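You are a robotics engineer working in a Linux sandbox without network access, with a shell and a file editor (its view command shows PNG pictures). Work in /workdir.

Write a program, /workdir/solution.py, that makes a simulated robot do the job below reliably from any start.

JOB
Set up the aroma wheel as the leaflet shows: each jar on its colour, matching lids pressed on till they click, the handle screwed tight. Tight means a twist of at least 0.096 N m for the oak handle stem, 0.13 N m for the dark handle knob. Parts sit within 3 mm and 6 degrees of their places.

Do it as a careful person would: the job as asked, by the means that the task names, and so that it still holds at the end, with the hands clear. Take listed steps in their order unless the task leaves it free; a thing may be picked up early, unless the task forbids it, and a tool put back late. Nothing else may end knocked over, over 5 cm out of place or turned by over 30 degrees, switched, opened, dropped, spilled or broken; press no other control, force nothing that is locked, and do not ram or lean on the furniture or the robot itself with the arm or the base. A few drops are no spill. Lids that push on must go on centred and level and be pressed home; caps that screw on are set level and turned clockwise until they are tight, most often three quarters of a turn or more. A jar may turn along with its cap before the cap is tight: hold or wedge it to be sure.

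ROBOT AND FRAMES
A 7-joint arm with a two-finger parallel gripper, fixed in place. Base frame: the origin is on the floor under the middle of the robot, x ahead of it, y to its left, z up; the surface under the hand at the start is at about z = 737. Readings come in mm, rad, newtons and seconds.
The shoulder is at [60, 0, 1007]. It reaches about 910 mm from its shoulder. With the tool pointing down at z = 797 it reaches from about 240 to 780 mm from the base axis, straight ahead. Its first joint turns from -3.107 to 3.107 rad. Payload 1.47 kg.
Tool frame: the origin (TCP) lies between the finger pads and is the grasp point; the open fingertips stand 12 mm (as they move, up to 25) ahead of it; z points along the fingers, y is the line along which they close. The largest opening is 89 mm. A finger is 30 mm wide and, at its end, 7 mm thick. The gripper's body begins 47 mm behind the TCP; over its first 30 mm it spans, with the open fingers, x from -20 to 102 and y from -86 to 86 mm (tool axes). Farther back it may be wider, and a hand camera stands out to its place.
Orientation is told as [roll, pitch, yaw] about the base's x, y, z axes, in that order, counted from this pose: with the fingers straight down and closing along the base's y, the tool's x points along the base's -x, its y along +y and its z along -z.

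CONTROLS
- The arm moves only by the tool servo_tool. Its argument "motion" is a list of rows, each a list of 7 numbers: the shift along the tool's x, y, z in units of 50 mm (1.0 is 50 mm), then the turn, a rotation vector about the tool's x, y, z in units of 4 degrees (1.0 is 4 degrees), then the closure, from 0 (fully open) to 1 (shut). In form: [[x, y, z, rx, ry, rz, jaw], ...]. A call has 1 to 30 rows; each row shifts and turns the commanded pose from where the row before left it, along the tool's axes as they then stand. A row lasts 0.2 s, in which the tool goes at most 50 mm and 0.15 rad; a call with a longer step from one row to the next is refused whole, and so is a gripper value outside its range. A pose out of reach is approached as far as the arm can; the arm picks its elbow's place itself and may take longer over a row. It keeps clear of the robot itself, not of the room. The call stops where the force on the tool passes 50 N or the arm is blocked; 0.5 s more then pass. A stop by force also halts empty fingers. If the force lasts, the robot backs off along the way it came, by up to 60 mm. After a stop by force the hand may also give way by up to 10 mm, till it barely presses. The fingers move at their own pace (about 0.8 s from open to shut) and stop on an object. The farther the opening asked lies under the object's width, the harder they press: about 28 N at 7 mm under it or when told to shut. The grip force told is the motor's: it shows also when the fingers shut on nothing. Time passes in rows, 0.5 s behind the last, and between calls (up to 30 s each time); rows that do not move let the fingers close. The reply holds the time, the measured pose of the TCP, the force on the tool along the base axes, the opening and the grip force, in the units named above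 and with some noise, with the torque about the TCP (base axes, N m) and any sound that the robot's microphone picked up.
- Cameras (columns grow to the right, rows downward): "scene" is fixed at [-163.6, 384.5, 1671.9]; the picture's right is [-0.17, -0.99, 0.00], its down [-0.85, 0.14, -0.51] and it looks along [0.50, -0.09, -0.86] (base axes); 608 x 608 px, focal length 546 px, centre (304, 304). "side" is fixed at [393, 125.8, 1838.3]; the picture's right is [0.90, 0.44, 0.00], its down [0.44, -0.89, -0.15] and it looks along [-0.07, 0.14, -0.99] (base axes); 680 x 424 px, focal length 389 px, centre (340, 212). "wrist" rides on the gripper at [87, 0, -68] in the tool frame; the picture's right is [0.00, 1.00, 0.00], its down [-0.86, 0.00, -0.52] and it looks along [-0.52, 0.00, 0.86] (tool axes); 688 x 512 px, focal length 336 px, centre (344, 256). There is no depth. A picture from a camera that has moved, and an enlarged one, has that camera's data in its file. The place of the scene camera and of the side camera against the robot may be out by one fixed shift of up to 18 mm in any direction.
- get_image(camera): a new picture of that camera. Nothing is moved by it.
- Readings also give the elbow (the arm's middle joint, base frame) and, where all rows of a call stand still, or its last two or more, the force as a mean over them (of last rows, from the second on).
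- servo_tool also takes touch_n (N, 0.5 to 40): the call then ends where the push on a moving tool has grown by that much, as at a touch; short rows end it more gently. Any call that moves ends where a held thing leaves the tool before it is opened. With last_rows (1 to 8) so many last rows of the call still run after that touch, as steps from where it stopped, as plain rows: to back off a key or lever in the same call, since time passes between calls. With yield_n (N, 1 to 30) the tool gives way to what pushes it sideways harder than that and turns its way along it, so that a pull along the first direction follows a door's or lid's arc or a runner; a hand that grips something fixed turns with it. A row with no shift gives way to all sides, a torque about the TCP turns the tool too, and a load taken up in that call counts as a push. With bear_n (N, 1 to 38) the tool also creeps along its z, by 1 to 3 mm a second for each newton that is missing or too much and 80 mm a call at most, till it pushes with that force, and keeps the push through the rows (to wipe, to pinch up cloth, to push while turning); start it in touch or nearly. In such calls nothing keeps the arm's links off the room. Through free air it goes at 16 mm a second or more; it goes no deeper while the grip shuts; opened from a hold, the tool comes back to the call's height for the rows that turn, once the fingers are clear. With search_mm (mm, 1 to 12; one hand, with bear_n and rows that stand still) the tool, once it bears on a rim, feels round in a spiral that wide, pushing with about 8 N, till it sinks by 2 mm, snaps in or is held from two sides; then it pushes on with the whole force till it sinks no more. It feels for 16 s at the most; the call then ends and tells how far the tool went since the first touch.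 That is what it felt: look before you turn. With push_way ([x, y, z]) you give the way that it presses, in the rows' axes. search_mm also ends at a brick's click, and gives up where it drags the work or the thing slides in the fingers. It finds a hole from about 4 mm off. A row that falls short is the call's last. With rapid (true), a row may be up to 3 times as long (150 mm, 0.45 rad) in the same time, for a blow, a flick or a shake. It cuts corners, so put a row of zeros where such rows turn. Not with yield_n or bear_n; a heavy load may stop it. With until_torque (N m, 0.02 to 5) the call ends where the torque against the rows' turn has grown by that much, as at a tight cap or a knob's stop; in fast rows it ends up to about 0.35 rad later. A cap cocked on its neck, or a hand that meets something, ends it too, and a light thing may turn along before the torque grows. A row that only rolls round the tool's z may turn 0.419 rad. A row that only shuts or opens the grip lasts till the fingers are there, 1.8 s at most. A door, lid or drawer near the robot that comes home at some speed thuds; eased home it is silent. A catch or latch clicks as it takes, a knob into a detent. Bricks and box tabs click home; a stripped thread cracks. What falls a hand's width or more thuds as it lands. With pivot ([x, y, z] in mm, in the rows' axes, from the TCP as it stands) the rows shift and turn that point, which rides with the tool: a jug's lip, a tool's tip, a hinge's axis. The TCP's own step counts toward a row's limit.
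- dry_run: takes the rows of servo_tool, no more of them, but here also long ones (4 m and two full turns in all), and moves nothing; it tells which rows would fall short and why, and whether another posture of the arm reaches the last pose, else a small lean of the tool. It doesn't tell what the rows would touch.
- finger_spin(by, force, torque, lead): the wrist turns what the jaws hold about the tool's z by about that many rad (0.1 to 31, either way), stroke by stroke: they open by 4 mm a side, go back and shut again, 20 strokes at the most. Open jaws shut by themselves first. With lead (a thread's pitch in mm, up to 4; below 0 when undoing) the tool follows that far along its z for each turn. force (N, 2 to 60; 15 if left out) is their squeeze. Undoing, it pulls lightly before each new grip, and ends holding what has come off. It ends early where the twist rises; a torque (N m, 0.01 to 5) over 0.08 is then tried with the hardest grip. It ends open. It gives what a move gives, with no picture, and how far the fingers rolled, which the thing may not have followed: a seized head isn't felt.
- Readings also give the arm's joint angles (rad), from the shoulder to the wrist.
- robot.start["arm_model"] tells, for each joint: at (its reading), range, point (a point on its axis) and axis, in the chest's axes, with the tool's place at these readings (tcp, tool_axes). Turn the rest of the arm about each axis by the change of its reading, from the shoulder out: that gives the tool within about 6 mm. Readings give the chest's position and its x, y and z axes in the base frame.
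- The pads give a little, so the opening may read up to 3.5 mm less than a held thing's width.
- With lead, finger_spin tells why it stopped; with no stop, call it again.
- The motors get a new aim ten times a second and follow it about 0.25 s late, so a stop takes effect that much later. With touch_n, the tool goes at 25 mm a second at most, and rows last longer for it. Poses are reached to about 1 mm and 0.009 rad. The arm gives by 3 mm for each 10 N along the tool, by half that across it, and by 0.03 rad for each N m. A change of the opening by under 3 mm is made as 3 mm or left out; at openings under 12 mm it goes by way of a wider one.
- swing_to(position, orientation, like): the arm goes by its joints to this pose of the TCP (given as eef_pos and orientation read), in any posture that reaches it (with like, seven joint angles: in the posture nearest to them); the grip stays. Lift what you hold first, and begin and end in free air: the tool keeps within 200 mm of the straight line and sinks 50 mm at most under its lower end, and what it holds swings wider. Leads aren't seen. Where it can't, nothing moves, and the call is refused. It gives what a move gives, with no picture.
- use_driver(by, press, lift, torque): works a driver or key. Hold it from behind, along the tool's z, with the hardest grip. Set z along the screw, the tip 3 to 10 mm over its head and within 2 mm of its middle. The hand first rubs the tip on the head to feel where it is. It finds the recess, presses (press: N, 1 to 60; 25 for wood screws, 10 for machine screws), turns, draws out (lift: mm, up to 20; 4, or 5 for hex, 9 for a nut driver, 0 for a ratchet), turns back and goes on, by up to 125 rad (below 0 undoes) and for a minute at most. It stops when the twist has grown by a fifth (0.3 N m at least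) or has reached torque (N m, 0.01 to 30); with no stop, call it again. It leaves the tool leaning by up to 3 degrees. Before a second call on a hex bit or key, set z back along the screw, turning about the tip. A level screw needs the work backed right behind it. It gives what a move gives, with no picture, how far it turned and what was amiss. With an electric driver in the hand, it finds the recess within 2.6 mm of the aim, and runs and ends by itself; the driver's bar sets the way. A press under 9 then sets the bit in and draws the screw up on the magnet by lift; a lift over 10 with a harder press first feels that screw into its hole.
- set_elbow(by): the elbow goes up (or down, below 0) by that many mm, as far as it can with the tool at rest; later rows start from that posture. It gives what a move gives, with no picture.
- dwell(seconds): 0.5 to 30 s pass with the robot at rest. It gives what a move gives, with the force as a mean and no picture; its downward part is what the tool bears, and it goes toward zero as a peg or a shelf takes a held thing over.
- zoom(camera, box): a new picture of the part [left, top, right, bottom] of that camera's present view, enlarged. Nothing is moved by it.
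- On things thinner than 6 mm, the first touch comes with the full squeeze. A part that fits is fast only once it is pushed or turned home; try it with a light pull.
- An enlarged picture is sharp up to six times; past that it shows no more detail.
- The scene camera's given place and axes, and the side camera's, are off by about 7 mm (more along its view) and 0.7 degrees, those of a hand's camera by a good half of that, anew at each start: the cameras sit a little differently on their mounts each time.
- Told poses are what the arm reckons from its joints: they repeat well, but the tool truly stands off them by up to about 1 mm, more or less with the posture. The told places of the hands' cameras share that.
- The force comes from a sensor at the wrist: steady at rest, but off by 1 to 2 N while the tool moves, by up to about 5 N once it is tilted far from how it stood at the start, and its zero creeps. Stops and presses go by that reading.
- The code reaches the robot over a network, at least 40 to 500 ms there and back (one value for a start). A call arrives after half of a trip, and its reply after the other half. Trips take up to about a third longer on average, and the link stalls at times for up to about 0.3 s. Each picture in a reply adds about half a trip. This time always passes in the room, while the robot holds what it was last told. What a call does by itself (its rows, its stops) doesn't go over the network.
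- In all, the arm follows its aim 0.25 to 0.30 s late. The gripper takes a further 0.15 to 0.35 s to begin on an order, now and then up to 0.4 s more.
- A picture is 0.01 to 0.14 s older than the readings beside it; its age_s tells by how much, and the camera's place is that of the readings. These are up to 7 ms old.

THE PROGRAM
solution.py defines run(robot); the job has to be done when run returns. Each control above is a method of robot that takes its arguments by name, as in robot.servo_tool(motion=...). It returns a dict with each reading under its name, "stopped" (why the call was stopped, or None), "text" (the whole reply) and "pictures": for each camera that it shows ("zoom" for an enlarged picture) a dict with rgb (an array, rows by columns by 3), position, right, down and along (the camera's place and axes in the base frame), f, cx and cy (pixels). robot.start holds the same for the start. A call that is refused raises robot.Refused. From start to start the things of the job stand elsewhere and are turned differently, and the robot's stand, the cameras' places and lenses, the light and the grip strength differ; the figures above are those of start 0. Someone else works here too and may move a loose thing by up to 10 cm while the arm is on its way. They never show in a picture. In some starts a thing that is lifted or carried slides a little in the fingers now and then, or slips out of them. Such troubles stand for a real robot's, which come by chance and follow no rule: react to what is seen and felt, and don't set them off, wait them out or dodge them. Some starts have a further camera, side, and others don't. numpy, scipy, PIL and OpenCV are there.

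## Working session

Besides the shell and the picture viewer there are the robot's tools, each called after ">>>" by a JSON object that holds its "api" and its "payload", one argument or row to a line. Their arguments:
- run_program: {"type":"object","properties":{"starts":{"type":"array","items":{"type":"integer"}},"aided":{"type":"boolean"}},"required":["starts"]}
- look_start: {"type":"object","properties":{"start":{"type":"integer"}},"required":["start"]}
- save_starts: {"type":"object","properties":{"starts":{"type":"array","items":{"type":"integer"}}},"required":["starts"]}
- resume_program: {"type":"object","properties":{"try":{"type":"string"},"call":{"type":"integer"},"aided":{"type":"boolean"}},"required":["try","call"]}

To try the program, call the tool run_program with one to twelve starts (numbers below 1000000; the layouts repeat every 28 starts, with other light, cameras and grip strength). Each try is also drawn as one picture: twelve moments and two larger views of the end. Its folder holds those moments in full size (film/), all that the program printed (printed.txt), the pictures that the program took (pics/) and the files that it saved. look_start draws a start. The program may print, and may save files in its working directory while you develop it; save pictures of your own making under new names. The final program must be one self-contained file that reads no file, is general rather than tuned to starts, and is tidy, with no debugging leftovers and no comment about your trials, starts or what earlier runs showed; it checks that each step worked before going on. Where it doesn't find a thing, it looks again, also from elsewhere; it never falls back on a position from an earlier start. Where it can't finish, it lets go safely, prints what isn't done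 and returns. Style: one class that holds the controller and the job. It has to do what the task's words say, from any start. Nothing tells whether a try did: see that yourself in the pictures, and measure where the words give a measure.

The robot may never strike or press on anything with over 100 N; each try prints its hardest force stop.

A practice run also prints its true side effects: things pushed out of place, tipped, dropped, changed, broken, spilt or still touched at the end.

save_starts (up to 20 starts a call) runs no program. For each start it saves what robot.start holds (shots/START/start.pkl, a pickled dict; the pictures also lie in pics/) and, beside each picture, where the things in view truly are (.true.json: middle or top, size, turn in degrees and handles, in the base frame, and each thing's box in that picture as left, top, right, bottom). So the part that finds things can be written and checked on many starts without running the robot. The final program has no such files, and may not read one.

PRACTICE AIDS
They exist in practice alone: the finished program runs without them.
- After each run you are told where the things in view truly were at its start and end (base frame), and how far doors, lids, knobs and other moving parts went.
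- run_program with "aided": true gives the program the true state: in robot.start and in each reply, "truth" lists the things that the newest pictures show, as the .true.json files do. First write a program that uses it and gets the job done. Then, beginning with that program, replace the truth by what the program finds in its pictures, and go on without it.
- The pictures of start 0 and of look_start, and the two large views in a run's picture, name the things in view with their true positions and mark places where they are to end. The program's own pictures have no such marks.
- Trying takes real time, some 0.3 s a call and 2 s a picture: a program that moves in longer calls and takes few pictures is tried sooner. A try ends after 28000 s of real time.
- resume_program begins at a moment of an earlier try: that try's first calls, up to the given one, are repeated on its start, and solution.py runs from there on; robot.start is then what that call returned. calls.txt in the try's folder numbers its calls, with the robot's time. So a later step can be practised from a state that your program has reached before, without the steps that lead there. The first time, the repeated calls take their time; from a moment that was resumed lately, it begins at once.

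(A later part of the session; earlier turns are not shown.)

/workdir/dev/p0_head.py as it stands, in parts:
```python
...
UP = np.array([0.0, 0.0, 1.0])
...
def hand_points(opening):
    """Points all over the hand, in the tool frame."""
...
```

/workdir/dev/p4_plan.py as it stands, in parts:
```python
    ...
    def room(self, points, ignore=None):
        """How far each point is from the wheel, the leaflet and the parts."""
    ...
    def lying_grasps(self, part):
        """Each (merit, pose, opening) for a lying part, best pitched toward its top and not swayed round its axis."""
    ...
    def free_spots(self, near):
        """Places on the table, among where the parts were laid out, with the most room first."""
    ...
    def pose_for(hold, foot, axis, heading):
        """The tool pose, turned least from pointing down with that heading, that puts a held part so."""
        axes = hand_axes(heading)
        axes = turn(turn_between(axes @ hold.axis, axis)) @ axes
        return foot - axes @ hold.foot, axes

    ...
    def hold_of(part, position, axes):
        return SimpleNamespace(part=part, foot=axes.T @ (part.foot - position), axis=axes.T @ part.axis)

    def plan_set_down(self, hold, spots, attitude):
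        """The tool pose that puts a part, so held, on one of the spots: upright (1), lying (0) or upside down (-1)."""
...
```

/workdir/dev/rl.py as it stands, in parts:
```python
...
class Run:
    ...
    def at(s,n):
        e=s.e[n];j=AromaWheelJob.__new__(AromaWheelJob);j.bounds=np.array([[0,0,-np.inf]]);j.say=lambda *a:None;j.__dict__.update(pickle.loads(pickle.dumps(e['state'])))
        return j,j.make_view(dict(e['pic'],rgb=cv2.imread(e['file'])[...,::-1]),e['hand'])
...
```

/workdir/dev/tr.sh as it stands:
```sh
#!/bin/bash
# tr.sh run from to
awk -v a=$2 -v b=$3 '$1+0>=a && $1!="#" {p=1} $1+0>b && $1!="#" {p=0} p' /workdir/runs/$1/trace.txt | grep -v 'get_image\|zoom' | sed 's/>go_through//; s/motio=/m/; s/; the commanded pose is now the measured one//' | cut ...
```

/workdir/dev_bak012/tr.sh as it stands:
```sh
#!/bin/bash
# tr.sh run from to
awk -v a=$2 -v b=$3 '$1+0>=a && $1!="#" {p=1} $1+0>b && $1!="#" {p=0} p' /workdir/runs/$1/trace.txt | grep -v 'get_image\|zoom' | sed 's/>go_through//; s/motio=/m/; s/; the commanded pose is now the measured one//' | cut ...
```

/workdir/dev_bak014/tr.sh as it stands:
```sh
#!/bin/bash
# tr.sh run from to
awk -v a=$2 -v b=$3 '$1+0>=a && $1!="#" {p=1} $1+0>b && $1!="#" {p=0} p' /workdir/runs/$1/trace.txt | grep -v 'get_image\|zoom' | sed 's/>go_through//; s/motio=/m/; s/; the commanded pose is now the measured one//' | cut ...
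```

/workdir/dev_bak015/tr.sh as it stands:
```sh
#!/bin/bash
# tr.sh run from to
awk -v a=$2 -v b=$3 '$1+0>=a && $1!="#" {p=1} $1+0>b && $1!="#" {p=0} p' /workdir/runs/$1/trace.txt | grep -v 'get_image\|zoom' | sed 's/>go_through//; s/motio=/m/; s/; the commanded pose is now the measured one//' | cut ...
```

```bash
cd /workdir; dev/tr.sh 016_start53 560 860 210 | grep '#' | grep -v "wheel True" | sed 's/np.float64//g' | head -70; echo; dev/tr.sh 016_start46 1100 1350 210 | grep '#' | grep -v "wheel True" | sed 's/np.float64//g' | head -60
```

```text
  # stock pink lid 1.00 0.84 [514.18 -48.37 755.58] [501.8  -68.75 738.58] [0. 0. 1.]
  # stock red jar 0.96 0.61 None [604.42 192.7  738.58] [0. 0. 1.]
  # settle red jar [604.05 191.82 738.58] [0. 0. 1.] | 2.28/1.00[0. 0. 1.] 1.90/0.90[ 0.  0. -1.] 1.41/0.64[ 0.89 -0.46  0.  ] 
  # find red jar True 0.72 0.63 [603.55 192.2  738.58]   [0.58 0.02]
  # gripped red jar [ 0.37 -0.66  0.  ] 0.69
  # held jar [ 0.   -0.05 -0.12] 0.0 0.76
  # rest red jar [-0.04  0.19  0.12] [ 0.03 -0.19 -0.12]
  # touch jar [ 0.08 -0.39 -0.65]
  # pressed False [ 0.08 -0.39 -0.65] [0.1 0.2 0.4]
  # find pink lid True 1.00 0.78 [502.43 -69.37 738.58]  [(0.86), 0.01] [1. 0.]
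  # gripped pink lid [-0.16 -0.62  0.  ] 0.80
  # DROP pink lid [527.3  35.8 861.7] 85
  # PRINT Trying again: dropped
  # stock pink lid 1.00 0.80 None [541.42 -53.58 738.58] [0. 0. 1.]
  # settle pink lid [542.1  -53.55 754.58] [-0. -0. -1.] | 2.38/1.00[0. 0. 1.] 1.48/0.70[-0.58  0.81  0.  ] 1.44/0.71[ 0.82 -0.58  0.  ] [(0.82), 0.62, (1.0), 0.64]
  # find pink lid True 1.00 0.93 [541.48 -53.42 754.58] [ 0.  0. -1.] [(0.82), 0.62, (1.0), 0.64] [1. 0.]
  # gripped pink lid [ 0.1  -0.35  0.15] 0.86
  # held lid [-0.36 -0.05 -0.51] 0.0 0.77
  # set down -0.1 [ 0.17  0.99 -0.  ]
  # settle pink lid [ 504.66 -114.5   755.58] [0.17 0.99 0.  ] | 2.91/1.00[0.17 0.99 0.  ] 2.87/1.00[-0.17 -0.98  0.  ] 1.15/0.64[ 0.3  -0.95  0.  ] []
  # find pink lid True 1.00 0.93 [ 504.34 -114.64  755.58] [0.17 0.99 0.  ] [] [1. 0.]
  # gripped pink lid [ 0.43 -0.17  0.2 ] 0.79
  # held lid [-0.42 -0.2   0.91] 0.0 0.89
  # set down -0.9 [-0.13  0.99  0.  ]
  # settle pink lid [ 502.8  -115.21  755.58] [-0.13  0.99  0.  ] | 2.89/1.00[-0.13  0.99  0.  ] 2.88/1.00[ 0.13 -0.99  0.  ] 1.22/0.62[-0.58  0.82  0.  ] []
  # find pink lid True 1.00 0.90 [ 502.36 -115.39  755.58] [-0.13  0.99  0.  ] [] [1. 0.]
  # gripped pink lid [ 0.04 -0.34  0.02] 0.87
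  # held lid [-0.42  0.3   0.91] 0.0 0.87
  # set down -1.2 [-0.13  0.99  0.  ]
  # settle pink lid [ 510.38 -115.    755.58] [-0.13  0.99  0.  ] | 2.91/1.00[-0.13  0.99  0.  ] 2.91/1.00[ 0.13 -0.99  0.  ] 1.10/0.61[0. 0. 1.] []
  # find pink lid True 1.00 0.92 [ 510.1  -115.43  755.58] [-0.14  0.99  0.  ] [] [1. 0.]
  # gripped pink lid [ 0.41 -0.6   0.19] 0.87
  # held lid [-0.32  0.4   0.68] 0.0 0.86
  # set down -0.8 [-0.57 -0.82  0.  ]
  # settle pink lid [ 505.23 -117.75  755.58] [0.57 0.82 0.  ] | 2.91/1.00[0.57 0.82 0.  ] 2.91/1.00[-0.57 -0.82  0.  ] 1.09/0.61[0. 0. 1.] []
  # find pink lid True 0.98 0.76 [ 505.36 -116.66  755.58] [0.58 0.82 0.  ] [] [0.7 0. ]
  # gripped pink lid [ 1.49  0.6  -1.04] 0.49
  # held lid [ 1.54 -0.66 -1.07] 0.0 0.49
  # set down 3.5 [ 0. -0.  1.]
  # settle pink lid [ 503.97 -107.27  754.58] [-0. -0. -1.] | 2.27/1.00[0. 0. 1.] 1.37/0.61[0.97 0.25 0.  ] 1.34/0.60[-0.97 -0.23  0.  ] [(1.0), 0.67]
  # find pink lid True 1.00 0.93 [ 503.84 -107.4   754.58] [ 0.  0. -1.] [(1.0), 0.67] [1. 0.]
  # gripped pink lid [ 0.09 -0.2   0.13] 0.82
  # held lid [-0.73 -0.4  -1.02] 0.0 0.79
  # set down 0.6 [ 0.17  0.99 -0.  ]
  # settle pink lid [ 502.21 -115.96  755.58] [0.17 0.99 0.  ] | 2.92/1.00[0.17 0.99 0.  ] 2.77/0.95[-0.17 -0.99  0.  ] 1.23/0.65[0. 0. 1.] []
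  # find pink lid True 1.00 0.92 [ 501.95 -116.46  755.58] [0.17 0.98 0.  ] [] [1. 0.]
  # gripped pink lid [-0.3  -0.48 -0.14] 0.88
  # held lid [-1.21  0.01  2.61] 0.0 0.74
  # set down -3.0 [-0.57 -0.82 -0.  ]
  # PRINT Trying again: the pink lid would not stand
  # settle pink lid [ 509.26 -100.38  755.58] [-0.57 -0.82  0.  ] | 2.92/1.00[-0.57 -0.82  0.  ] 2.91/0.99[0.57 0.82 0.  ] 1.17/0.60[-0.98 -0.2   0.  ] []
  # find pink lid True 1.00 0.77 [ 508.84 -100.95  755.58] [-0.57 -0.82  0.  ] [] [1. 0.]
  # gripped pink lid [ 0.39 -0.15 -0.28] 0.65
  # held lid [ 1.94 -0.15 -1.37] 0.0 0.39
  # set down 1.1 [ 0. -0.  1.]
  # settle pink lid [ 483.69 -125.57  738.58] [0. 0. 1.] | 2.37/1.00[0. 0. 1.] 1.16/0.58[0.73 0.68 0.  ] 1.16/0.60[0.96 0.28 0.  ] [(1.0), 0.01]
  # find pink lid True 1.00 0.78 [ 483.94 -125.7   738.58]  [(1.0), 0.01] [1. 0.]
  # gripped pink lid [ 0.01 -0.4  -0.  ] 0.83
  # held lid [ 0.   -0.25 -0.5 ] 0.0 0.81
  # rest pink lid [0.23 0.2  0.5 ] [ 0.14 -0.26 -2.  ]
  # touch lid [0.9  0.06 0.95]
  # pressed True [ 1.6   0.46 -0.75] [-3.4 -0.3 14.5]
  # find orange lid True 1.00 0.80 [ 565.27 -297.98  738.58]  [(0.86), 0.01] [1. 0.]
  # gripped orange lid [-0.17 -0.04 -0.  ] 0.82
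  # DROP orange lid [490.   25.9 859.9] 72
  # PRINT Trying again: dropped
  # stock orange lid 0.00 0.00 None None None
  # onwheel orange lid None 0.79 0.60 [516.49  -9.35 758.99] [-0.11  0.22  0.97]

  # settle purple lid [564.8  413.27 734.62] [0. 0. 1.] | 2.52/1.00[0. 0. 1.] 1.31/0.65[0.05 1.   0.  ] 1.29/0.67[-1.    0.08  0.  ] [(0.79), 0.01, (0.79), 0.01, (1.0), 0.01]
  # find purple lid True 1.00 0.82 [565.42 412.4  734.62]  [(0.79), 0.01, (0.79), 0.01, (1.0), 0.01] [1. 0.]
  # gripped purple lid [0.08 0.51 0.  ] 0.81
  # held lid [ 0.   0.3 -0.5] 0.0 0.81
  # rest purple lid [0.97 0.84 0.6 ] [ 0.49  1.19 -2.1 ]
  # touch lid [ 0.45  0.42 -0.29]
  # pressed True [ 0.95  0.32 -1.79] [-0.7 -2.7 28.1]
  # find red lid True 1.00 0.81 [386.71 185.76 734.62]  [(0.86), 0.02] [1. 0.]
  # gripped red lid [0.08 0.62 0.  ] 0.78
  # DROP red lid [393.6 323.  894.4] 80
  # PRINT Trying again: dropped
  # stock red lid 1.00 0.80 None [429.23 228.05 734.62] [0. 0. 1.]
  # settle red lid [428.73 228.05 750.62] [-0. -0. -1.] | 2.28/1.00[0. 0. 1.] 1.39/0.62[ 0.46 -0.89  0.  ] 1.37/0.61[0.66 0.75 0.  ] [(1.0), 0.5]
  # find red lid True 1.00 0.84 [428.98 228.93 750.62] [ 0.  0. -1.] [(1.0), 0.5] [1. 0.]
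  # gripped red lid [0.03 0.37 0.04] 0.76
  # held lid [-0.07 -0.1  -0.1 ] 0.0 0.92
  # set down -0.4 [-0.76  0.65  0.  ]
  # settle red lid [443.95 191.88 751.62] [-0.76  0.66  0.  ] | 2.81/1.00[-0.76  0.66  0.  ] 2.79/1.00[ 0.76 -0.66  0.  ] 1.26/0.65[-0.18  0.98  0.  ] []
  # find red lid True 1.00 0.83 [443.39 192.53 751.62] [-0.76  0.65  0.  ] [] [1. 0.]
  # gripped red lid [-0.92  0.61 -0.43] 0.83
  # held lid [-0.11  0.2   0.23] 0.0 0.88
  # set down -0.6 [-0.75  0.67  0.  ]
  # settle red lid [440.09 188.   751.62] [-0.74  0.67  0.  ] | 2.80/1.00[-0.74  0.67  0.  ] 2.79/1.00[ 0.74 -0.67  0.  ] 1.31/0.63[ 0.98 -0.18  0.  ] []
  # find red lid True 1.00 0.80 [439.6  188.59 751.62] [-0.74  0.68  0.  ] [] [1. 0.]
  # gripped red lid [-0.83  0.84 -0.38] 0.91
  # held lid [-0.11 -0.    0.23] 0.0 0.85
  # set down -0.3 [-0.74  0.67  0.  ]
  # settle red lid [441.86 189.9  751.62] [-0.74  0.67  0.  ] | 2.84/1.00[-0.74  0.67  0.  ] 2.81/1.00[ 0.74 -0.67  0.  ] 1.23/0.62[ 1.   -0.07  0.  ] []
  # find red lid True 1.00 0.79 [441.56 190.43 751.62] [-0.74  0.67  0.  ] [] [1. 0.]
  # gripped red lid [-0.83  0.55 -0.38] 0.85
  # held lid [-0.31  0.15  0.68] 0.0 0.90
  # set down -1.0 [-0.75  0.66 -0.  ]
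  # settle red lid [428.93 199.57 751.62] [ 0.75 -0.66  0.  ] | 2.77/1.00[ 0.75 -0.66  0.  ] 2.76/1.00[-0.75  0.66  0.  ] 1.25/0.67[-0.31  0.95  0.  ] []
  # find red lid True 1.00 0.74 [429.49 198.68 751.62] [ 0.74 -0.67  0.  ] [] [0.98 0.  ]
  # gripped red lid [ 1.52  0.86 -1.06] 0.48
  # held lid [ 2.69 -0.4   4.63] 17.2 0.61
  # set down 3.7 [ 0. -0.  1.]
  # settle red lid [457.78 173.25 750.62] [-0. -0. -1.] | 2.29/1.00[0. 0. 1.] 1.37/0.59[-0.24  0.97  0.  ] 1.35/0.61[-0.22 -0.98  0.  ] [(1.0), 0.48]
  # find red lid True 1.00 0.79 [458.03 174.   750.62] [ 0.  0. -1.] [(1.0), 0.48] [1. 0.]
  # gripped red lid [0.11 0.72 0.16] 0.80
  # held lid [0.14 0.05 0.2 ] 0.0 0.89
  # set down -1.2 [-0.67  0.74  0.  ]
  # settle red lid [460.27 148.57 751.62] [-0.67  0.74  0.  ] | 2.82/1.00[-0.67  0.74  0.  ] 2.80/1.00[ 0.67 -0.74  0.  ] 1.29/0.75[-0.25  0.97  0.  ] []
  # find red lid True 1.00 0.76 [460.   150.37 751.62] [-0.67  0.74  0.  ] [] [0.95 0.  ]
  # gripped red lid [ 1.94 -0.25 -1.42] 0.60
  # held lid [-1.75 -0.26  1.21] 0.0 0.64
  # set down 0.7 [-0.  0.  1.]
  # PRINT Trying again: the red lid would not stand
  # settle red lid [433.41 175.75 734.62] [0. 0. 1.] | 2.28/1.00[0. 0. 1.] 1.23/0.61[0.86 0.52 0.  ] 1.23/0.62[-0.94  0.35  0.  ] [(1.0), 0.01]
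  # find red lid True 1.00 0.81 [433.41 175.87 734.62]  [(1.0), 0.01] [1. 0.]
  # gripped red lid [ 0.19  0.78 -0.  ] 0.82
  # held lid [ 0.   -0.7  -0.87] 0.0 0.76
  # rest red lid [0.45 0.13 0.97] [ 0.31  0.34 -2.48]
  # touch lid [-0.08  0.18  0.21]
  # pressed True [ 0.52  0.68 -1.29] [-2.  -2.4 14.9]
```

```bash
cd /workdir; dev/tr.sh 016_start53 640 720 170 | grep -v "wheel True" | sed 's/np.float64//g' | head -60
```

```text
640 travel>go_through  m19 1528.2 [505.9,-104.3,834.2] [0.2,0.4,-0.4] [-0.06,0.03,-0.03] 47.9 0.1 [-0.5,0.5,-0.7,0.9,2.2] 
  # find pink lid True 1.00 0.93 [ 504.34 -114.64  755.58] [0.17 0.99 0.  ] [] [1. 0.]
642 move>go_through  m2 1530.1 [506.0,-104.6,826.3] [0.3,0.3,-0.1] [-0.04,0.03,-0.03] 47.9 0.0 [-0.5,0.5,-0.7,0.9,2.2] 
643 pick>reach_for>feel  m12 touch=6 1533.3 [506.1,-105.7,769.0] [0.5,0.6,0.0] [-0.08,0.05,-0.03] 47.9 0.1 [-0.5,0.4,-0.9,0.8,2.3] 
644 take_upright>pick>grip  m1 1535.0 [506.0,-105.8,769.1] [0.4,0.2,-0.2] [-0.05,0.05,-0.04] 33.1 16.6 [-0.5,0.4,-0.9,0.8,2.3] 
  # gripped pink lid [ 0.43 -0.17  0.2 ] 0.79
647 travel>go_through  m8 1538.6 [503.0,-105.1,819.2] [0.3,0.2,0.0] [-0.03,0.02,-0.03] 33.1 16.9 [-0.5,0.4,-0.8,0.7,2.0] 
  # held lid [-0.42 -0.2   0.91] 0.0 0.89
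650 move>go_through  m3 1541.1 [503.4,-106.1,790.5] [0.3,0.7,-0.1] [-0.09,0.03,-0.04] 33.1 16.6 [-0.6,0.5,-0.9,0.7,2.1] 
651 take_upright>set_down>feel  m28 touch=4 1544.6 [503.3,-106.0,769.2] [0.2,0.5,0.1] [-0.04,0.05,-0.04] 33.1 16.7 [-0.5,0.4,-1.0,0.7,2.2] stopped in row 13: touch
  # set down -0.9 [-0.13  0.99  0.  ]
652 set_down>release>grip  m1 1546.2 [503.3,-106.1,769.2] [0.4,0.5,-0.2] [-0.07,0.05,-0.05] 53.2 0.2 [-0.5,0.4,-1.0,0.7,2.2] 
653 move>go_through  m3 1547.7 [502.6,-106.9,793.7] [0.3,0.5,-0.2] [-0.08,0.04,-0.03] 53.2 0.1 [-0.6,0.4,-0.9,0.7,2.1] 
654 travel>go_through  m15 1551.6 [581.8,-291.6,966.7] [0.2,0.0,-0.3] [-0.01,0.0,-0.02] 14.4 0.1 [-1.0,0.5,-0.1,0.4,0.1] 
657 look_over>look_at>straighten_arm swing_to  1554.6 [435.1,-209.9,1068.4] [0.2,0.1,0.1] [-0.01,0.02,-0.03] 14.4 0.0 [-0.5,0.0,0.0,1.4,-0.0] 
658 travel>go_through  m14 1558.3 [656.9,20.8,966.7] [0.5,0.1,0.1] [-0.01,0.07,-0.02] 14.4 0.1 [-0.2,0.3,-0.1,0.4,0.1] 
661 travel>go_through  m10 1562.0 [475.2,-100.7,966.8] [0.3,0.4,-0.1] [-0.05,0.02,-0.04] 14.4 0.1 [-0.3,0.1,0.1,0.4,-0.1] 
  # settle pink lid [ 502.8  -115.21  755.58] [-0.13  0.99  0.  ] | 2.89/1.00[-0.13  0.99  0.  ] 2.88/1.00[ 0.13 -0.99  0.  ] 1.22/0.62[-0.58  0.82  0.  ] []
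664 travel>go_through  m16 1570.7 [501.8,-105.6,833.9] [0.5,0.3,0.4] [-0.01,0.06,-0.04] 48.3 0.1 [-0.8,0.7,-0.8,0.8,2.0] 
  # find pink lid True 1.00 0.90 [ 502.36 -115.39  755.58] [-0.13  0.99  0.  ] [] [1. 0.]
666 move>go_through  m2 1572.5 [500.9,-106.2,825.9] [0.4,0.5,0.0] [-0.06,0.04,-0.04] 48.3 0.1 [-0.8,0.7,-0.9,0.8,2.0] 
667 pick>reach_for>feel  m12 touch=6 1575.8 [501.0,-106.0,769.5] [0.3,0.5,0.0] [-0.06,0.04,-0.04] 48.3 0.1 [-0.7,0.6,-1.1,0.7,2.2] 
668 take_upright>pick>grip  m1 1577.4 [500.9,-105.9,769.4] [0.6,0.4,0.1] [-0.05,0.07,-0.05] 33.4 17.6 [-0.7,0.6,-1.1,0.7,2.2] 
  # gripped pink lid [ 0.04 -0.34  0.02] 0.87
671 travel>go_through  m7 1580.8 [503.2,-105.4,819.4] [0.3,0.3,-0.2] [-0.04,0.04,-0.04] 33.4 16.5 [-0.8,0.7,-0.9,0.8,2.0] 
  # held lid [-0.42  0.3   0.91] 0.0 0.87
674 move>go_through  m3 1583.3 [503.5,-106.3,790.4] [0.4,0.5,-0.1] [-0.07,0.04,-0.05] 33.4 16.1 [-0.8,0.7,-1.0,0.7,2.1] 
675 take_upright>set_down>feel  m28 touch=4 1586.8 [503.5,-106.6,769.2] [0.2,0.7,0.3] [-0.05,0.02,-0.03] 33.4 16.9 [-0.7,0.6,-1.1,0.7,2.2] stopped in row 13: touch
  # set down -1.2 [-0.13  0.99  0.  ]
676 set_down>release>grip  m1 1588.5 [503.5,-106.7,769.2] [0.1,0.4,0.2] [-0.04,0.01,-0.03] 53.6 0.0 [-0.7,0.6,-1.1,0.7,2.2] 
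677 move>go_through  m3 1589.9 [503.3,-106.0,794.2] [0.3,0.4,-0.2] [-0.07,0.02,-0.04] 53.6 0.0 [-0.8,0.7,-1.0,0.7,2.1] 
678 travel>go_through  m16 1594.0 [478.1,-101.1,1068.5] [0.5,0.3,0.0] [-0.04,0.07,-0.02] 13.7 0.1 [-0.8,0.5,0.1,1.4,-0.1] 
679 look_over>look_at>straighten_arm swing_to  1595.7 [478.3,-99.8,1068.6] [0.5,0.4,0.1] [-0.05,0.07,-0.02] 13.7 0.0 [-0.2,0.0,0.0,1.4,-0.0] 
680 travel>go_through  m11 1598.9 [580.6,-292.5,967.5] [0.5,0.3,-0.3] [-0.05,0.05,-0.05] 13.7 0.0 [-0.4,-0.1,0.0,0.4,-0.0] 
683 travel>go_through  m13 1603.3 [657.0,19.0,966.3] [0.3,0.0,-0.3] [0.0,0.01,-0.01] 13.7 0.0 [-0.1,0.1,-0.1,0.4,0.0] 
686 travel>go_through  m10 1607.1 [475.3,-101.2,965.9] [0.6,0.2,0.1] [-0.02,0.07,-0.03] 13.7 0.0 [-0.2,-0.0,-0.0,0.4,0.0] 
  # settle pink lid [ 510.38 -115.    755.58] [-0.13  0.99  0.  ] | 2.91/1.00[-0.13  0.99  0.  ] 2.91/1.00[ 0.13 -0.99  0.  ] 1.10/0.61[0. 0. 1.] []
689 travel>go_through  m16 1615.6 [509.0,-106.1,833.8] [0.2,0.7,-0.1] [-0.1,0.02,-0.03] 47.5 0.1 [-0.5,0.5,-0.8,0.7,2.0] 
  # find pink lid True 1.00 0.92 [ 510.1  -115.43  755.58] [-0.14  0.99  0.  ] [] [1. 0.]
691 move>go_through  m2 1617.5 [508.7,-105.8,825.3] [0.4,0.4,-0.2] [-0.07,0.05,-0.05] 47.5 0.1 [-0.5,0.4,-0.8,0.7,2.0] 
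692 pick>reach_for>feel  m12 touch=6 1620.7 [508.4,-106.5,768.4] [0.1,0.3,-0.1] [-0.05,0.0,-0.03] 47.5 0.1 [-0.5,0.4,-1.0,0.7,2.2] 
693 take_upright>pick>grip  m1 1622.2 [508.5,-106.4,768.7] [0.2,0.4,0.0] [-0.05,0.02,-0.04] 33.4 18.9 [-0.5,0.4,-1.0,0.7,2.2] 
  # gripped pink lid [ 0.41 -0.6   0.19] 0.87
696 travel>go_through  m28 1629.9 [503.2,-108.9,817.6] [0.3,0.3,0.2] [-0.06,0.06,0.0] 33.4 18.3 [-1.2,0.9,0.5,0.6,-1.7] 
  # held lid [-0.32  0.4   0.68] 0.0 0.86
699 move>go_through  m3 1632.4 [502.9,-109.3,789.5] [0.2,0.0,-0.2] [0.0,0.02,0.0] 33.4 18.0 [-1.2,0.8,0.4,0.5,-1.7] 
700 take_upright>set_down>feel  m28 touch=4 1635.8 [503.2,-109.7,768.6] [0.3,-0.3,0.7] [-0.01,0.06,0.0] 33.4 18.0 [-1.1,0.8,0.4,0.4,-1.7] stopped in row 13: touch
  # set down -0.8 [-0.57 -0.82  0.  ]
701 set_down>release>grip  m1 1637.4 [503.2,-109.5,768.6] [0.4,0.0,0.3] [-0.01,0.06,0.0] 54.0 0.1 [-1.1,0.8,0.4,0.4,-1.7] 
702 move>go_through  m3 1638.9 [503.2,-108.9,793.9] [0.4,0.0,-0.2] [0.02,0.05,0.0] 54.0 0.0 [-1.2,0.8,0.4,0.5,-1.7] 
703 travel>go_through  m16 1642.9 [476.9,-102.9,1068.9] [0.2,0.2,0.2] [-0.03,0.02,-0.02] 14.1 0.1 [-1.3,0.9,0.3,1.4,-0.2] 
704 look_over>look_at>straighten_arm swing_to  1645.2 [477.7,-102.5,1068.0] [0.3,0.0,0.1] [0.0,0.04,-0.02] 14.1 0.0 [-0.2,0.0,0.0,1.4,0.0] 
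705 travel>go_through  m11 1648.3 [582.1,-291.5,967.3] [0.6,0.2,0.0] [-0.01,0.06,-0.04] 14.1 0.0 [-0.4,-0.1,0.0,0.4,-0.0] 
708 travel>go_through  m13 1652.6 [656.0,20.6,966.3] [0.3,0.0,0.2] [0.01,0.06,-0.01] 14.1 0.0 [-0.1,0.1,-0.0,0.4,0.0] 
711 travel>go_through  m10 1656.5 [474.3,-100.4,966.4] [0.7,0.1,-0.1] [-0.01,0.08,-0.03] 14.1 0.0 [-0.2,-0.0,-0.0,0.4,0.0] 
  # settle pink lid [ 505.23 -117.75  755.58] [0.57 0.82 0.  ] | 2.91/1.00[0.57 0.82 0.  ] 2.91/1.00[-0.57 -0.82  0.  ] 1.09/0.61[0. 0. 1.] []
714 travel>go_through  m18 1663.5 [520.8,-95.5,834.5] [0.3,0.2,0.0] [-0.02,0.02,-0.03] 47.9 0.1 [-0.1,0.2,-0.6,1.3,-0.6] 
  # find pink lid True 0.98 0.76 [ 505.36 -116.66  755.58] [0.58 0.82 0.  ] [] [0.7 0. ]
716 move>go_through  m2 1665.4 [520.3,-94.5,826.5] [0.4,0.6,0.3] [-0.04,0.01,-0.02] 47.9 0.1 [-0.1,0.2,-0.6,1.3,-0.6] 
717 pick>reach_for>feel  m12 touch=6 1668.6 [520.3,-94.2,769.5] [0.3,0.5,0.3] [-0.04,0.01,-0.01] 47.9 0.1 [-0.1,0.2,-0.6,1.2,-0.6] 
```

```bash
cd /workdir; cat > /tmp/t1.py <<'E'
import sys; sys.path[:0]=['/workdir/dev']
from rl import *
R=Run('/workdir/runs/016_start53')
j,v=R.at(641); p=next(q for q in j.parts if q.name=='pink lid')
opts=sorted(j.lying_grasps(p),key=lambda o:-o[0]); spots=j.free_spots(p.foot)
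print(np.array(spots)[:,:2].T, j.room(np.array(spots)+UP*10))
for m,pose,op in opts[:30]:
    h=j.hold_of(p,*pose); r=j.plan_set_down(h,spots,1)
    pos,ax=j.pose_for(h,spots[0],UP,1.5); pts=pos+hand_points(54)@ax.T; pts2=pos+hand_points(34)@ax.T
    print('%.1f'%m,h.axis,h.foot,r is not None,'lowest %.1f %.1f'%(pts[:,2].min()-j.table,pts2[:,2].min()-j.table))
j,v=R.at(648); print(j.held.axis,j.held.foot)
E
python3 /tmp/t1.py; rm -f /tmp/m.png; python3 dev/rl.py /workdir/runs/016_start53 4 400 641 646 655 659 715 720 723 662
```

```text
[[ 403.69  603.69  443.69  563.69  503.69  363.69  423.69  603.69  543.69  463.69]
 [-127.7   -47.7  -187.7   272.3   292.3   272.3   292.3   312.3   332.3   332.3 ]] [ 85.95  77.96  74.77  87.91  85.96  87.91  85.96  94.21 118.   122.  ]
6.9 [-0.91  0.   -0.42] [ 2.6 -0.  16.3] False lowest -61.6 -61.6
5.1 [-0.97  0.   -0.26] [ 4.88  0.   14.46] False lowest -79.3 -79.3
5.1 [-0.82  0.   -0.57] [11.29  0.   31.12] False lowest -24.7 -24.7
3.4 [-1.    0.   -0.09] [ 7.01 -0.   13.09] False lowest -93.9 -93.9
3.4 [ 1.    0.   -0.09] [-7.01  0.   13.09] False lowest -41.6 -41.6
3.4 [-0.91  0.   -0.42] [ 2.67 -0.   21.91] False lowest -59.2 -59.2
3.4 [-0.91  0.   -0.42] [ 2.67  0.   21.91] False lowest -59.2 -59.2
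3.0 [-0.82  0.   -0.57] [14.19 -0.   26.98] False lowest -24.7 -24.7
1.6 [-1.    0.    0.09] [ 8.93  0.   11.7 ] False lowest -108.4 -108.4
1.6 [1.   0.   0.09] [-8.93 -0.   11.7 ] False lowest -59.4 -59.4
1.6 [-0.97  0.   -0.26] [ 4.92  0.   19.5 ] False lowest -78.0 -78.0
1.6 [ 0.97  0.   -0.26] [-4.92 -0.   19.5 ] False lowest -24.3 -24.3
1.6 [-0.97  0.   -0.26] [ 4.92 -0.   19.5 ] False lowest -78.0 -78.0
1.2 [ 0.91 -0.   -0.42] [-2.67  0.   21.91] False lowest -12.1 -13.1
0.2 [-0.71  0.   -0.71] [ 7.17  0.   33.22] False lowest -2.6 -2.6
-0.1 [-0.97  0.    0.26] [10.57 -0.   10.32] False lowest -122.7 -122.7
-0.1 [ 0.97 -0.    0.26] [-10.57   0.    10.32] False lowest -79.3 -79.3
-0.1 [-1.    0.   -0.09] [ 7.03 -0.   16.22] False lowest -93.6 -93.6
-0.1 [ 1.    0.   -0.09] [-7.03  0.   16.22] False lowest -41.3 -41.3
-0.1 [-1.    0.   -0.09] [ 7.03  0.   16.22] False lowest -93.6 -93.6
-0.1 [ 1.    0.   -0.09] [-7.03 -0.   16.22] False lowest -41.3 -41.3
-0.9 [-0. -1.  0.] [ 0.96  8.   12.99] False lowest -67.0 -60.3
-0.9 [-0. -1. -0.] [-0.96  8.   12.99] False lowest -67.0 -60.3
-0.9 [ 0.91 -0.   -0.42] [-2.6  0.  16.3] False lowest -14.5 -15.6
-1.2 [-0.97  0.   -0.26] [ 5.02 -0.   23.57] False lowest -76.8 -76.8
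-1.2 [ 0.97  0.   -0.26] [-5.02  0.   23.57] False lowest -23.1 -23.1
-1.2 [-0.97  0.   -0.26] [ 5.02 -0.   23.57] False lowest -76.8 -76.8
-1.8 [ 0.97 -0.   -0.26] [-4.88 -0.   14.46] False lowest -25.6 -25.6
-1.9 [-0.91  0.    0.42] [11.9   0.    9.53] False lowest -133.4 -133.4
-1.9 [ 0.91 -0.    0.42] [-11.9   -0.     9.53] False lowest -108.9 -108.9
[-0.91 -0.   -0.42] [ 2.96 -0.17 16.24]
```

View /tmp/m.png

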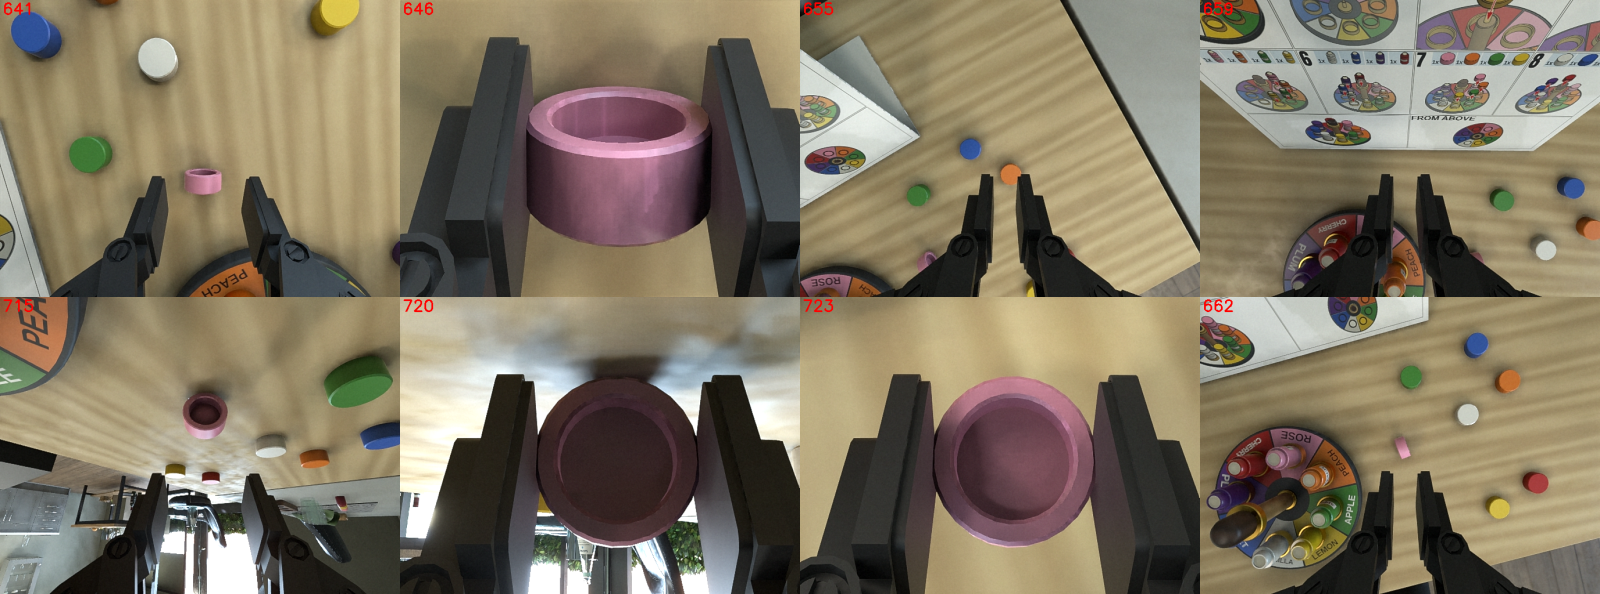

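```bash
cd /workdir; dev/tr.sh 016_start46 270 345 230 | grep '#\|stopped\|insert' | sed 's/np.float64//g' | head -60; echo; dev/tr.sh 016_start27 985 1250 200 | grep '#' | grep -v "wheel True"| sed 's/np.float64//g' | head -50
```

```text
  # gripped pink jar [-0.17  0.67  0.08] 0.52
  # held jar [ 3.48 -0.02 -0.3 ] 3.1 0.64
279 take_upright>set_down>feel  m28 touch=4 800.0 [523.1,264.6,763.0] [-0.3,1.0,1.0] [-0.12,-0.04,0.1] 31.9 25.1 [-0.0,0.3,0.6,1.5,-2.4] stopped in row 12: touch
  # set down 2.5 [ 0. -0.  1.]
  # settle pink jar [512.8  275.49 734.62] [0. 0. 1.] | 2.51/1.00[0. 0. 1.] 1.72/0.89[ 0.  0. -1.] 1.22/0.66[0.29 0.96 0.  ] 
  # find pink jar True 1.00 0.70 [512.8  274.99 734.62]   [0.9 0. ]
  # gripped pink jar [0.23 0.58 0.  ] 0.77
  # wheel True [332.71 375.52 734.62] 310.7 (167, 192)
  # held jar [-0.   -0.35  3.12] 0.0 0.63
305 fit>insert>feel  m17 touch=8 841.3 [401.0,399.0,814.2] [-0.4,0.4,0.5] [-0.16,-0.01,0.01] 31.7 24.6 [0.9,-0.1,0.0,0.8,0.5] stopped in row 5: touch
  # rest pink jar [-0.04  0.66 12.58] [  0.17  -0.62 -12.58]
306 persist>fit>insert  m3 bear_=10 searc=4 844.4 [401.9,399.0,806.2] [-0.4,0.2,1.2] [-0.11,-0.01,0.01] 31.7 23.6 [0.9,-0.1,0.0,0.7,0.5] the tool went since the first touch: [1.0, 0.0, -7.9] | stopped in row 3: it sank and bears a
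307 persist>fit>insert  m1 845.4 [401.9,399.1,806.2] [-0.4,0.3,0.6] [-0.12,-0.05,0.01] 31.7 24.1 [0.9,-0.1,0.0,0.7,0.5] 
  # searched [1.22 0.78 4.58]
  # PRINT Trying again: the pink jar did not go into its place
  # held jar [-0.01  0.31  4.37] 0.0 0.59
313 recover>set_down>feel  m28 touch=4 854.9 [512.9,276.1,787.2] [0.0,0.9,1.0] [-0.13,-0.05,0.02] 31.7 24.4 [0.6,-0.1,0.1,0.7,-0.0] stopped in row 13: touch
  # set down 0.2 [0. 0. 1.]
  # settle pink jar [512.5  275.85 734.62] [0. 0. 1.] | 2.53/1.00[0. 0. 1.] 1.71/0.89[ 0.  0. -1.] 1.22/0.63[0.42 0.91 0.  ] 
  # find pink jar True 1.00 0.69 [513.   275.35 734.62]   [0.9 0. ]
  # gripped pink jar [-0.11  0.66 -0.  ] 0.75
  # wheel True [332.93 375.77 734.62] 310.7 (172, 192)
  # held jar [ 0.   -0.05 -0.  ] 0.0 0.74
337 fit>insert>feel  m17 touch=8 890.5 [400.6,399.0,798.7] [-0.3,0.5,1.1] [-0.14,-0.05,0.01] 31.7 22.7 [1.0,-0.1,0.1,0.7,0.5] stopped in row 12: touch
  # rest pink jar [ 0.08  0.46 -0.1 ] [ 0.22 -0.41  0.1 ]
  # wheel True [333.11 375.69 734.62] 310.7 (245, 273)
343 fit>press>feel  m13 touch=5 899.9 [401.7,398.3,827.1] [-0.1,0.8,1.0] [-0.14,-0.02,0.02] 0.0 19.4 [1.0,-0.1,0.1,0.8,0.5] stopped in row 12: touch
  # touch jar [ 0.19  0.11 -1.49]
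  # pressed False [ 0.19  0.11 -1.49] [0.3 0.1 0.3]

  # touch lid [0.64 0.7  1.29]
  # pressed True [ 0.44  1.1  -0.31] [-2.9 -2.6 14.1]
  # find yellow lid True 1.00 0.80 [576.75 106.04 735.84]  [(0.87), 0.01] [1. 0.]
  # gripped yellow lid [ 0.49  0.1  -0.  ] 0.79
  # held lid [0.   0.05 0.87] 0.0 0.81
  # rest yellow lid [ 0.14 -0.07 -0.88] [-0.16 -0.01 -0.62]
  # touch lid [0.85 0.2  1.09]
  # pressed True [ 0.65  0.7  -0.41] [-1.6 -1.5 26. ]
  # settle white lid [901.51   3.13 752.84] [-0.52 -0.86  0.  ] | 0.69/0.17[-0.9   0.45  0.  ] 0.66/0.22[ 0.89 -0.45  0.  ] 0.63/0.15[0.73 0.69 0.  ] [(0.46), 0.0]
  # PRINT Trying again: there is no room to take the white lid
  # stock white lid 1.00 0.80 None [743.    87.95 735.84] [0. 0. 1.]
  # settle white lid [743.12  87.08 735.84] [0. 0. 1.] | 2.53/1.00[0. 0. 1.] 1.28/0.68[0.5  0.87 0.  ] 1.27/0.68[ 0.89 -0.45  0.  ] [(0.78), 0.0, (0.78), 0.0, (0.99), 0.0
  # find white lid True 1.00 0.74 [742.25  86.7  735.84]  [(0.78), 0.0, (0.78), 0.0, (0.99), 0.0] [0.98 0.  ]
  # gripped white lid [ 0.36  0.17 -0.  ] 0.77
  # DROP white lid [666.8 268.4 834.7] 246
  # PRINT Trying again: dropped
  # stock white lid 1.00 0.75 None [590.83 254.45 735.84] [0. 0. 1.]
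  # settle white lid [591.24 254.16 751.84] [-0. -0. -1.] | 2.48/1.00[0. 0. 1.] 1.25/0.61[-0.95  0.3   0.  ] 1.25/0.61[ 0.98 -0.2   0.  ] [(0.78), 0.45, (0.78), 0.48, (1.
  # find white lid True 1.00 0.96 [590.87 253.91 751.84] [ 0.  0. -1.] [(0.78), 0.45, (0.78), 0.48, (1.0), 0.58] [0.68 0.  ]
  # gripped white lid [0.29 0.53 0.41] 0.76
  # held lid [ 0.15 -0.45  0.2 ] 0.0 0.79
  # set down -0.1 [-0.66  0.75 -0.  ]
  # settle white lid [619.46 193.93 752.84] [-0.66  0.76  0.  ] | 2.77/0.93[-0.66  0.76  0.  ] 2.76/0.92[ 0.66 -0.75  0.  ] 1.19/0.66[ 0.99 -0.17  0.  ] [(0.57), 0.03]
  # find white lid False 0.58 0.23 None [-0.66  0.76  0.  ]  [0.18 0.3 ]
  # stock white lid 0.96 0.89 None [609.38 205.71 752.84] [ 0.65 -0.76  0.  ]
  # settle white lid [619.62 193.76 752.84] [-0.66  0.75  0.  ] | 2.80/0.95[-0.66  0.75  0.  ] 2.78/0.92[ 0.66 -0.75  0.  ] 1.22/0.69[ 0.96 -0.29  0.  ] [(0.57), 0.02]
  # find white lid False 0.60 0.25 None [-0.66  0.75  0.  ]  [0.22 0.28]
  # stock white lid 1.00 0.89 None [619.77 193.81 752.84] [-0.66  0.75  0.  ]
  # settle white lid [619.94 193.89 752.84] [-0.66  0.75 -0.  ] | 2.79/0.94[ 0.66 -0.75  0.  ] 2.78/0.94[-0.66  0.76  0.  ] 1.22/0.68[ 0.96 -0.28  0.  ] [(-0.57), 0.03]
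  # find white lid False 0.59 0.23 None [-0.66  0.75 -0.  ]  [0.22 0.27]
  # stock white lid 1.00 0.92 None [619.69 193.49 752.84] [-0.65  0.76  0.  ]
  # settle white lid [619.56 193.77 752.84] [-0.66  0.76 -0.  ] | 2.80/0.94[ 0.66 -0.76  0.  ] 2.79/0.95[-0.66  0.76  0.  ] 1.17/0.65[ 0.95 -0.31  0.  ] [(-0.57), 0.03]
  # find white lid False 0.61 0.21 None [-0.66  0.76 -0.  ]  [0.2  0.33]
  # stock white lid 1.00 0.93 None [619.52 193.66 752.84] [-0.65  0.76  0.  ]
  # settle white lid [619.61 193.66 752.84] [-0.66  0.75  0.  ] | 2.79/0.94[-0.66  0.75  0.  ] 2.76/0.91[ 0.66 -0.75  0.  ] 1.15/0.60[ 1.  -0.1  0. ] [(0.57), 0.02]
  # find white lid False 0.61 0.22 None [-0.66  0.75  0.  ]  [0.2  0.28]
  # stock white lid 1.00 0.91 None [609.36 205.74 752.84] [ 0.66 -0.76  0.  ]
  # settle white lid [619.47 193.66 752.84] [-0.66  0.76 -0.  ] | 2.80/0.95[ 0.66 -0.76  0.  ] 2.80/0.94[-0.66  0.75  0.  ] 1.19/0.65[ 0.92 -0.39  0.  ] [(-0.57), 0.02]
  # find white lid False 0.59 0.23 None [-0.66  0.76 -0.  ]  [0.23 0.27]
  # PRINT Trying again: the fingers did not get round the white lid
  # stock white lid 0.97 0.94 None [619.44 193.29 752.84] [-0.65  0.76  0.  ]
  # settle white lid [619.54 193.76 752.84] [-0.66  0.75 -0.  ] | 2.79/0.93[ 0.66 -0.75  0.  ] 2.78/0.93[-0.66  0.75  0.  ] 1.18/0.65[ 0.94 -0.35  0.  ] [(-0.57), 0.03]
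  # find white lid False 0.60 0.23 None [-0.66  0.75 -0.  ]  [0.2  0.32]
  # stock white lid 0.99 0.93 None [609.18 205.49 752.84] [ 0.66 -0.76  0.  ]
  # settle white lid [619.94 193.93 752.84] [-0.66  0.75 -0.  ] | 2.78/0.92[ 0.66 -0.75  0.  ] 2.78/0.93[-0.66  0.76  0.  ] 1.20/0.69[ 0.96 -0.29  0.  ] [(-0.57), 0.03]
  # find white lid True 0.60 0.23 [619.94 193.93 752.84] [-0.66  0.75 -0.  ] [(-0.57), 0.03] [0.23 0.1 ]
  # gripped white lid [-1.06  0.11  0.76] 0.64
  # held lid [ 0.31 -0.29 -0.21] 0.0 0.56
  # set down 0.1 [ 0. -0.  1.]
  # settle white lid [612.89 199.64 735.84] [0. 0. 1.] | 2.53/1.00[0. 0. 1.] 1.21/0.63[-0.84  0.55  0.  ] 1.20/0.64[-0.35 -0.94  0.  ] [(0.78), 0.0, (0.78), 0.0, (1.0), 0
```

```bash
cd /workdir; grep -h "# find oak" runs/016_*/trace.txt | sed 's/.*True/T/; s/.*False/F/' | cut -c1-100 | head -30; grep -H "# find .*False" runs/016_*/trace.txt | sed 's/np.float64//g; s/runs.016_//; s/.trace.txt//' | cut -c1-150 | grep -v start27; grep -h "# settle" runs/016_*/trace.txt | sed 's/np.float64//g' | awk -F'|' '{split($2,a,"/"); if (a[1]+0<2.05) print}' | cut -c1-190
```

```text
T 0.90 0.83 [-20.14 558.84 760.12] [ 0.93 -0.37  0.  ]  [0.97 0.3 ]
T 0.96 0.76 [520.02  91.85 747.82]   [0.95 0.02]
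T 0.74 0.79 [335.28 278.19 759.83] [-0.76  0.66  0.  ]  [0.77 0.35]
T 0.89 0.78 [497.14 160.25 747.53]   [0.95 0.07]
T 0.84 0.70 [288.57 502.79 757.4 ] [ 0.53 -0.85  0.  ]  [0.98 0.22]
T 0.83 0.86 [338.79 403.67 745.1 ]   [0.9 0.1]
T 0.84 0.83 [374.56 347.38 745.1 ]   [0.9  0.15]
T 0.90 0.64 [316.55 353.74 748.14] [-0.9   0.44  0.  ]  [0.95 0.42]
T 0.63 0.73 [314.36 348.65 748.14] [-0.94  0.34  0.  ]  [0.72 0.42]
T 0.92 0.90 [272.12 441.16 735.84]   [0.98 0.07]
T 0.67 0.83 [321.59 468.66 751.64] [0.8 0.6 0. ]  [0.7  0.42]
T 0.92 0.84 [536.92 158.72 739.34]   [0.97 0.05]
T 0.97 0.79 [431.5  373.66 748.43] [ 0.13 -0.99  0.  ]  [1.   0.05]
T 0.86 0.91 [525.03 332.01 736.13]   [0.92 0.13]
T 0.90 0.64 [326.4  670.74 746.92] [ 0.7  -0.72  0.  ]  [1.   0.17]
T 0.90 0.87 [374.21 574.88 734.62]   [0.97 0.1 ]
T 0.93 0.61 [534.87 430.5  759.96] [ 0.4  -0.91  0.  ]  [1.   0.17]
T 0.85 0.85 [516.86 423.09 747.66]   [0.97 0.12]
T 0.80 0.70 [ 18.38 617.51 755.45] [1.   0.03 0.  ]  [0.95 0.12]
T 0.93 0.81 [477.85 179.64 743.15]   [0.93 0.05]
T 0.69 0.89 [410.76 270.39 750.88] [0.45 0.89 0.  ]  [0.47 0.62]
T 0.93 0.82 [ 404.77 -106.86  738.58]   [0.95 0.08]
start24:  # find brass collar False 0.00 0.00 None   [0. 1.]
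start44:  # find orange lid False 0.82 0.37 None [-0.95 -0.32  0.  ]  [0. 1.]
start48:  # find pink jar False 0.00 0.00 None   [0. 1.]
start53:  # find white lid False 0.61 0.23 None [0.61 0.79 0.  ]  [0.2  0.18]
  # settle yellow lid [581.4  218.55 747.53] [0. 0. 1.] | 1.42/0.85[0. 0. 1.] 1.35/0.67[0.05 1.   0.  ] 1.32/0.69[ 0.3  -0.95  0.  ] [(0.79), 0.01, (0.79), 0.04, (1.0), 0.02]
  # settle green lid [383.79 -99.39 762.1 ] [-1.   -0.09  0.  ] |  []
  # settle oak stem [316.77 353.39 748.14] [-0.9   0.44  0.  ] | 1.92/0.72[-0.9   0.44  0.  ] 1.66/0.54[ 0.9  -0.44  0.  ] 1.24/0.45[0. 0. 1.] 
  # settle red jar [302.16 560.67 751.84] [-0.73  0.69  0.  ] | 2.04/0.96[-0.73  0.69  0.  ] 1.65/0.70[ 0.72 -0.69  0.  ] 1.36/0.62[-0.96  0.29  0.  ] 
  # settle white lid [901.51   3.13 752.84] [-0.52 -0.86  0.  ] | 0.69/0.17[-0.9   0.45  0.  ] 0.66/0.22[ 0.89 -0.45  0.  ] 0.63/0.15[0.73 0.69 0.  ] [(0.46), 0.0]
  # settle blue jar [336.67 268.14 758.48] [-0.84 -0.55 -0.01] |  
  # settle red jar [667.54 237.2  755.34] [-1.   -0.03  0.  ] | 2.03/0.86[-1.   -0.03  0.  ] 2.00/0.88[1.   0.03 0.  ] 1.41/0.65[ 0.91 -0.42  0.  ] 
  # settle orange lid [ 577.62 -283.47  753.13] [-0.95 -0.32  0.  ] | 0.16/0.00[-1.   -0.02  0.  ] 0.15/0.00[1.   0.02 0.  ] 0.12/0.00[-0.86  0.51  0.  ] [(0.64), 0.04]
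  # settle blue lid [ 413.99 -130.31  736.13] [0. 0. 1.] | 1.97/1.00[0. 0. 1.] 1.25/0.71[ 0.88 -0.48  0.  ] 1.20/0.68[ 0.07 -1.    0.  ] [(0.99), 0.01]
  # settle purple lid [ 578.33 -159.27  753.13] [-0.37 -0.93  0.  ] | 1.30/0.64[-0.54 -0.84  0.  ] 1.29/0.61[0.5  0.87 0.  ] 1.22/0.69[0. 0. 1.] [(0.47), 0.01, (-0.4), 0.05]
  # settle dark knob [512.38 291.24 750.62] [ 0.2  -0.98  0.  ] | 2.01/0.80[ 0.2  -0.98  0.  ] 1.76/0.78[-0.21  0.98  0.  ] 1.74/0.79[-0.99 -0.15  0.  ] 
  # settle blue lid [347.18 183.9  734.62] [0. 0. 1.] |  []
  # settle orange lid [542.08 273.05 759.15] [-0. -0. -1.] | 1.80/0.91[0. 0. 1.] 1.69/0.76[0.7  0.72 0.  ] 1.61/0.71[ 0.53 -0.85  0.  ] [(0.8), 0.27, (0.79), 0.11, (1.0), 0.36]
  # settle oak stem [411.45 270.89 750.88] [0.45 0.89 0.  ] |  
  # settle oak stem [ 403.77 -107.11  738.58] [-0.  0.  1.] |  
  # settle purple lid [ 378.8  -122.15  738.58] [0. 0. 1.] |  []
```

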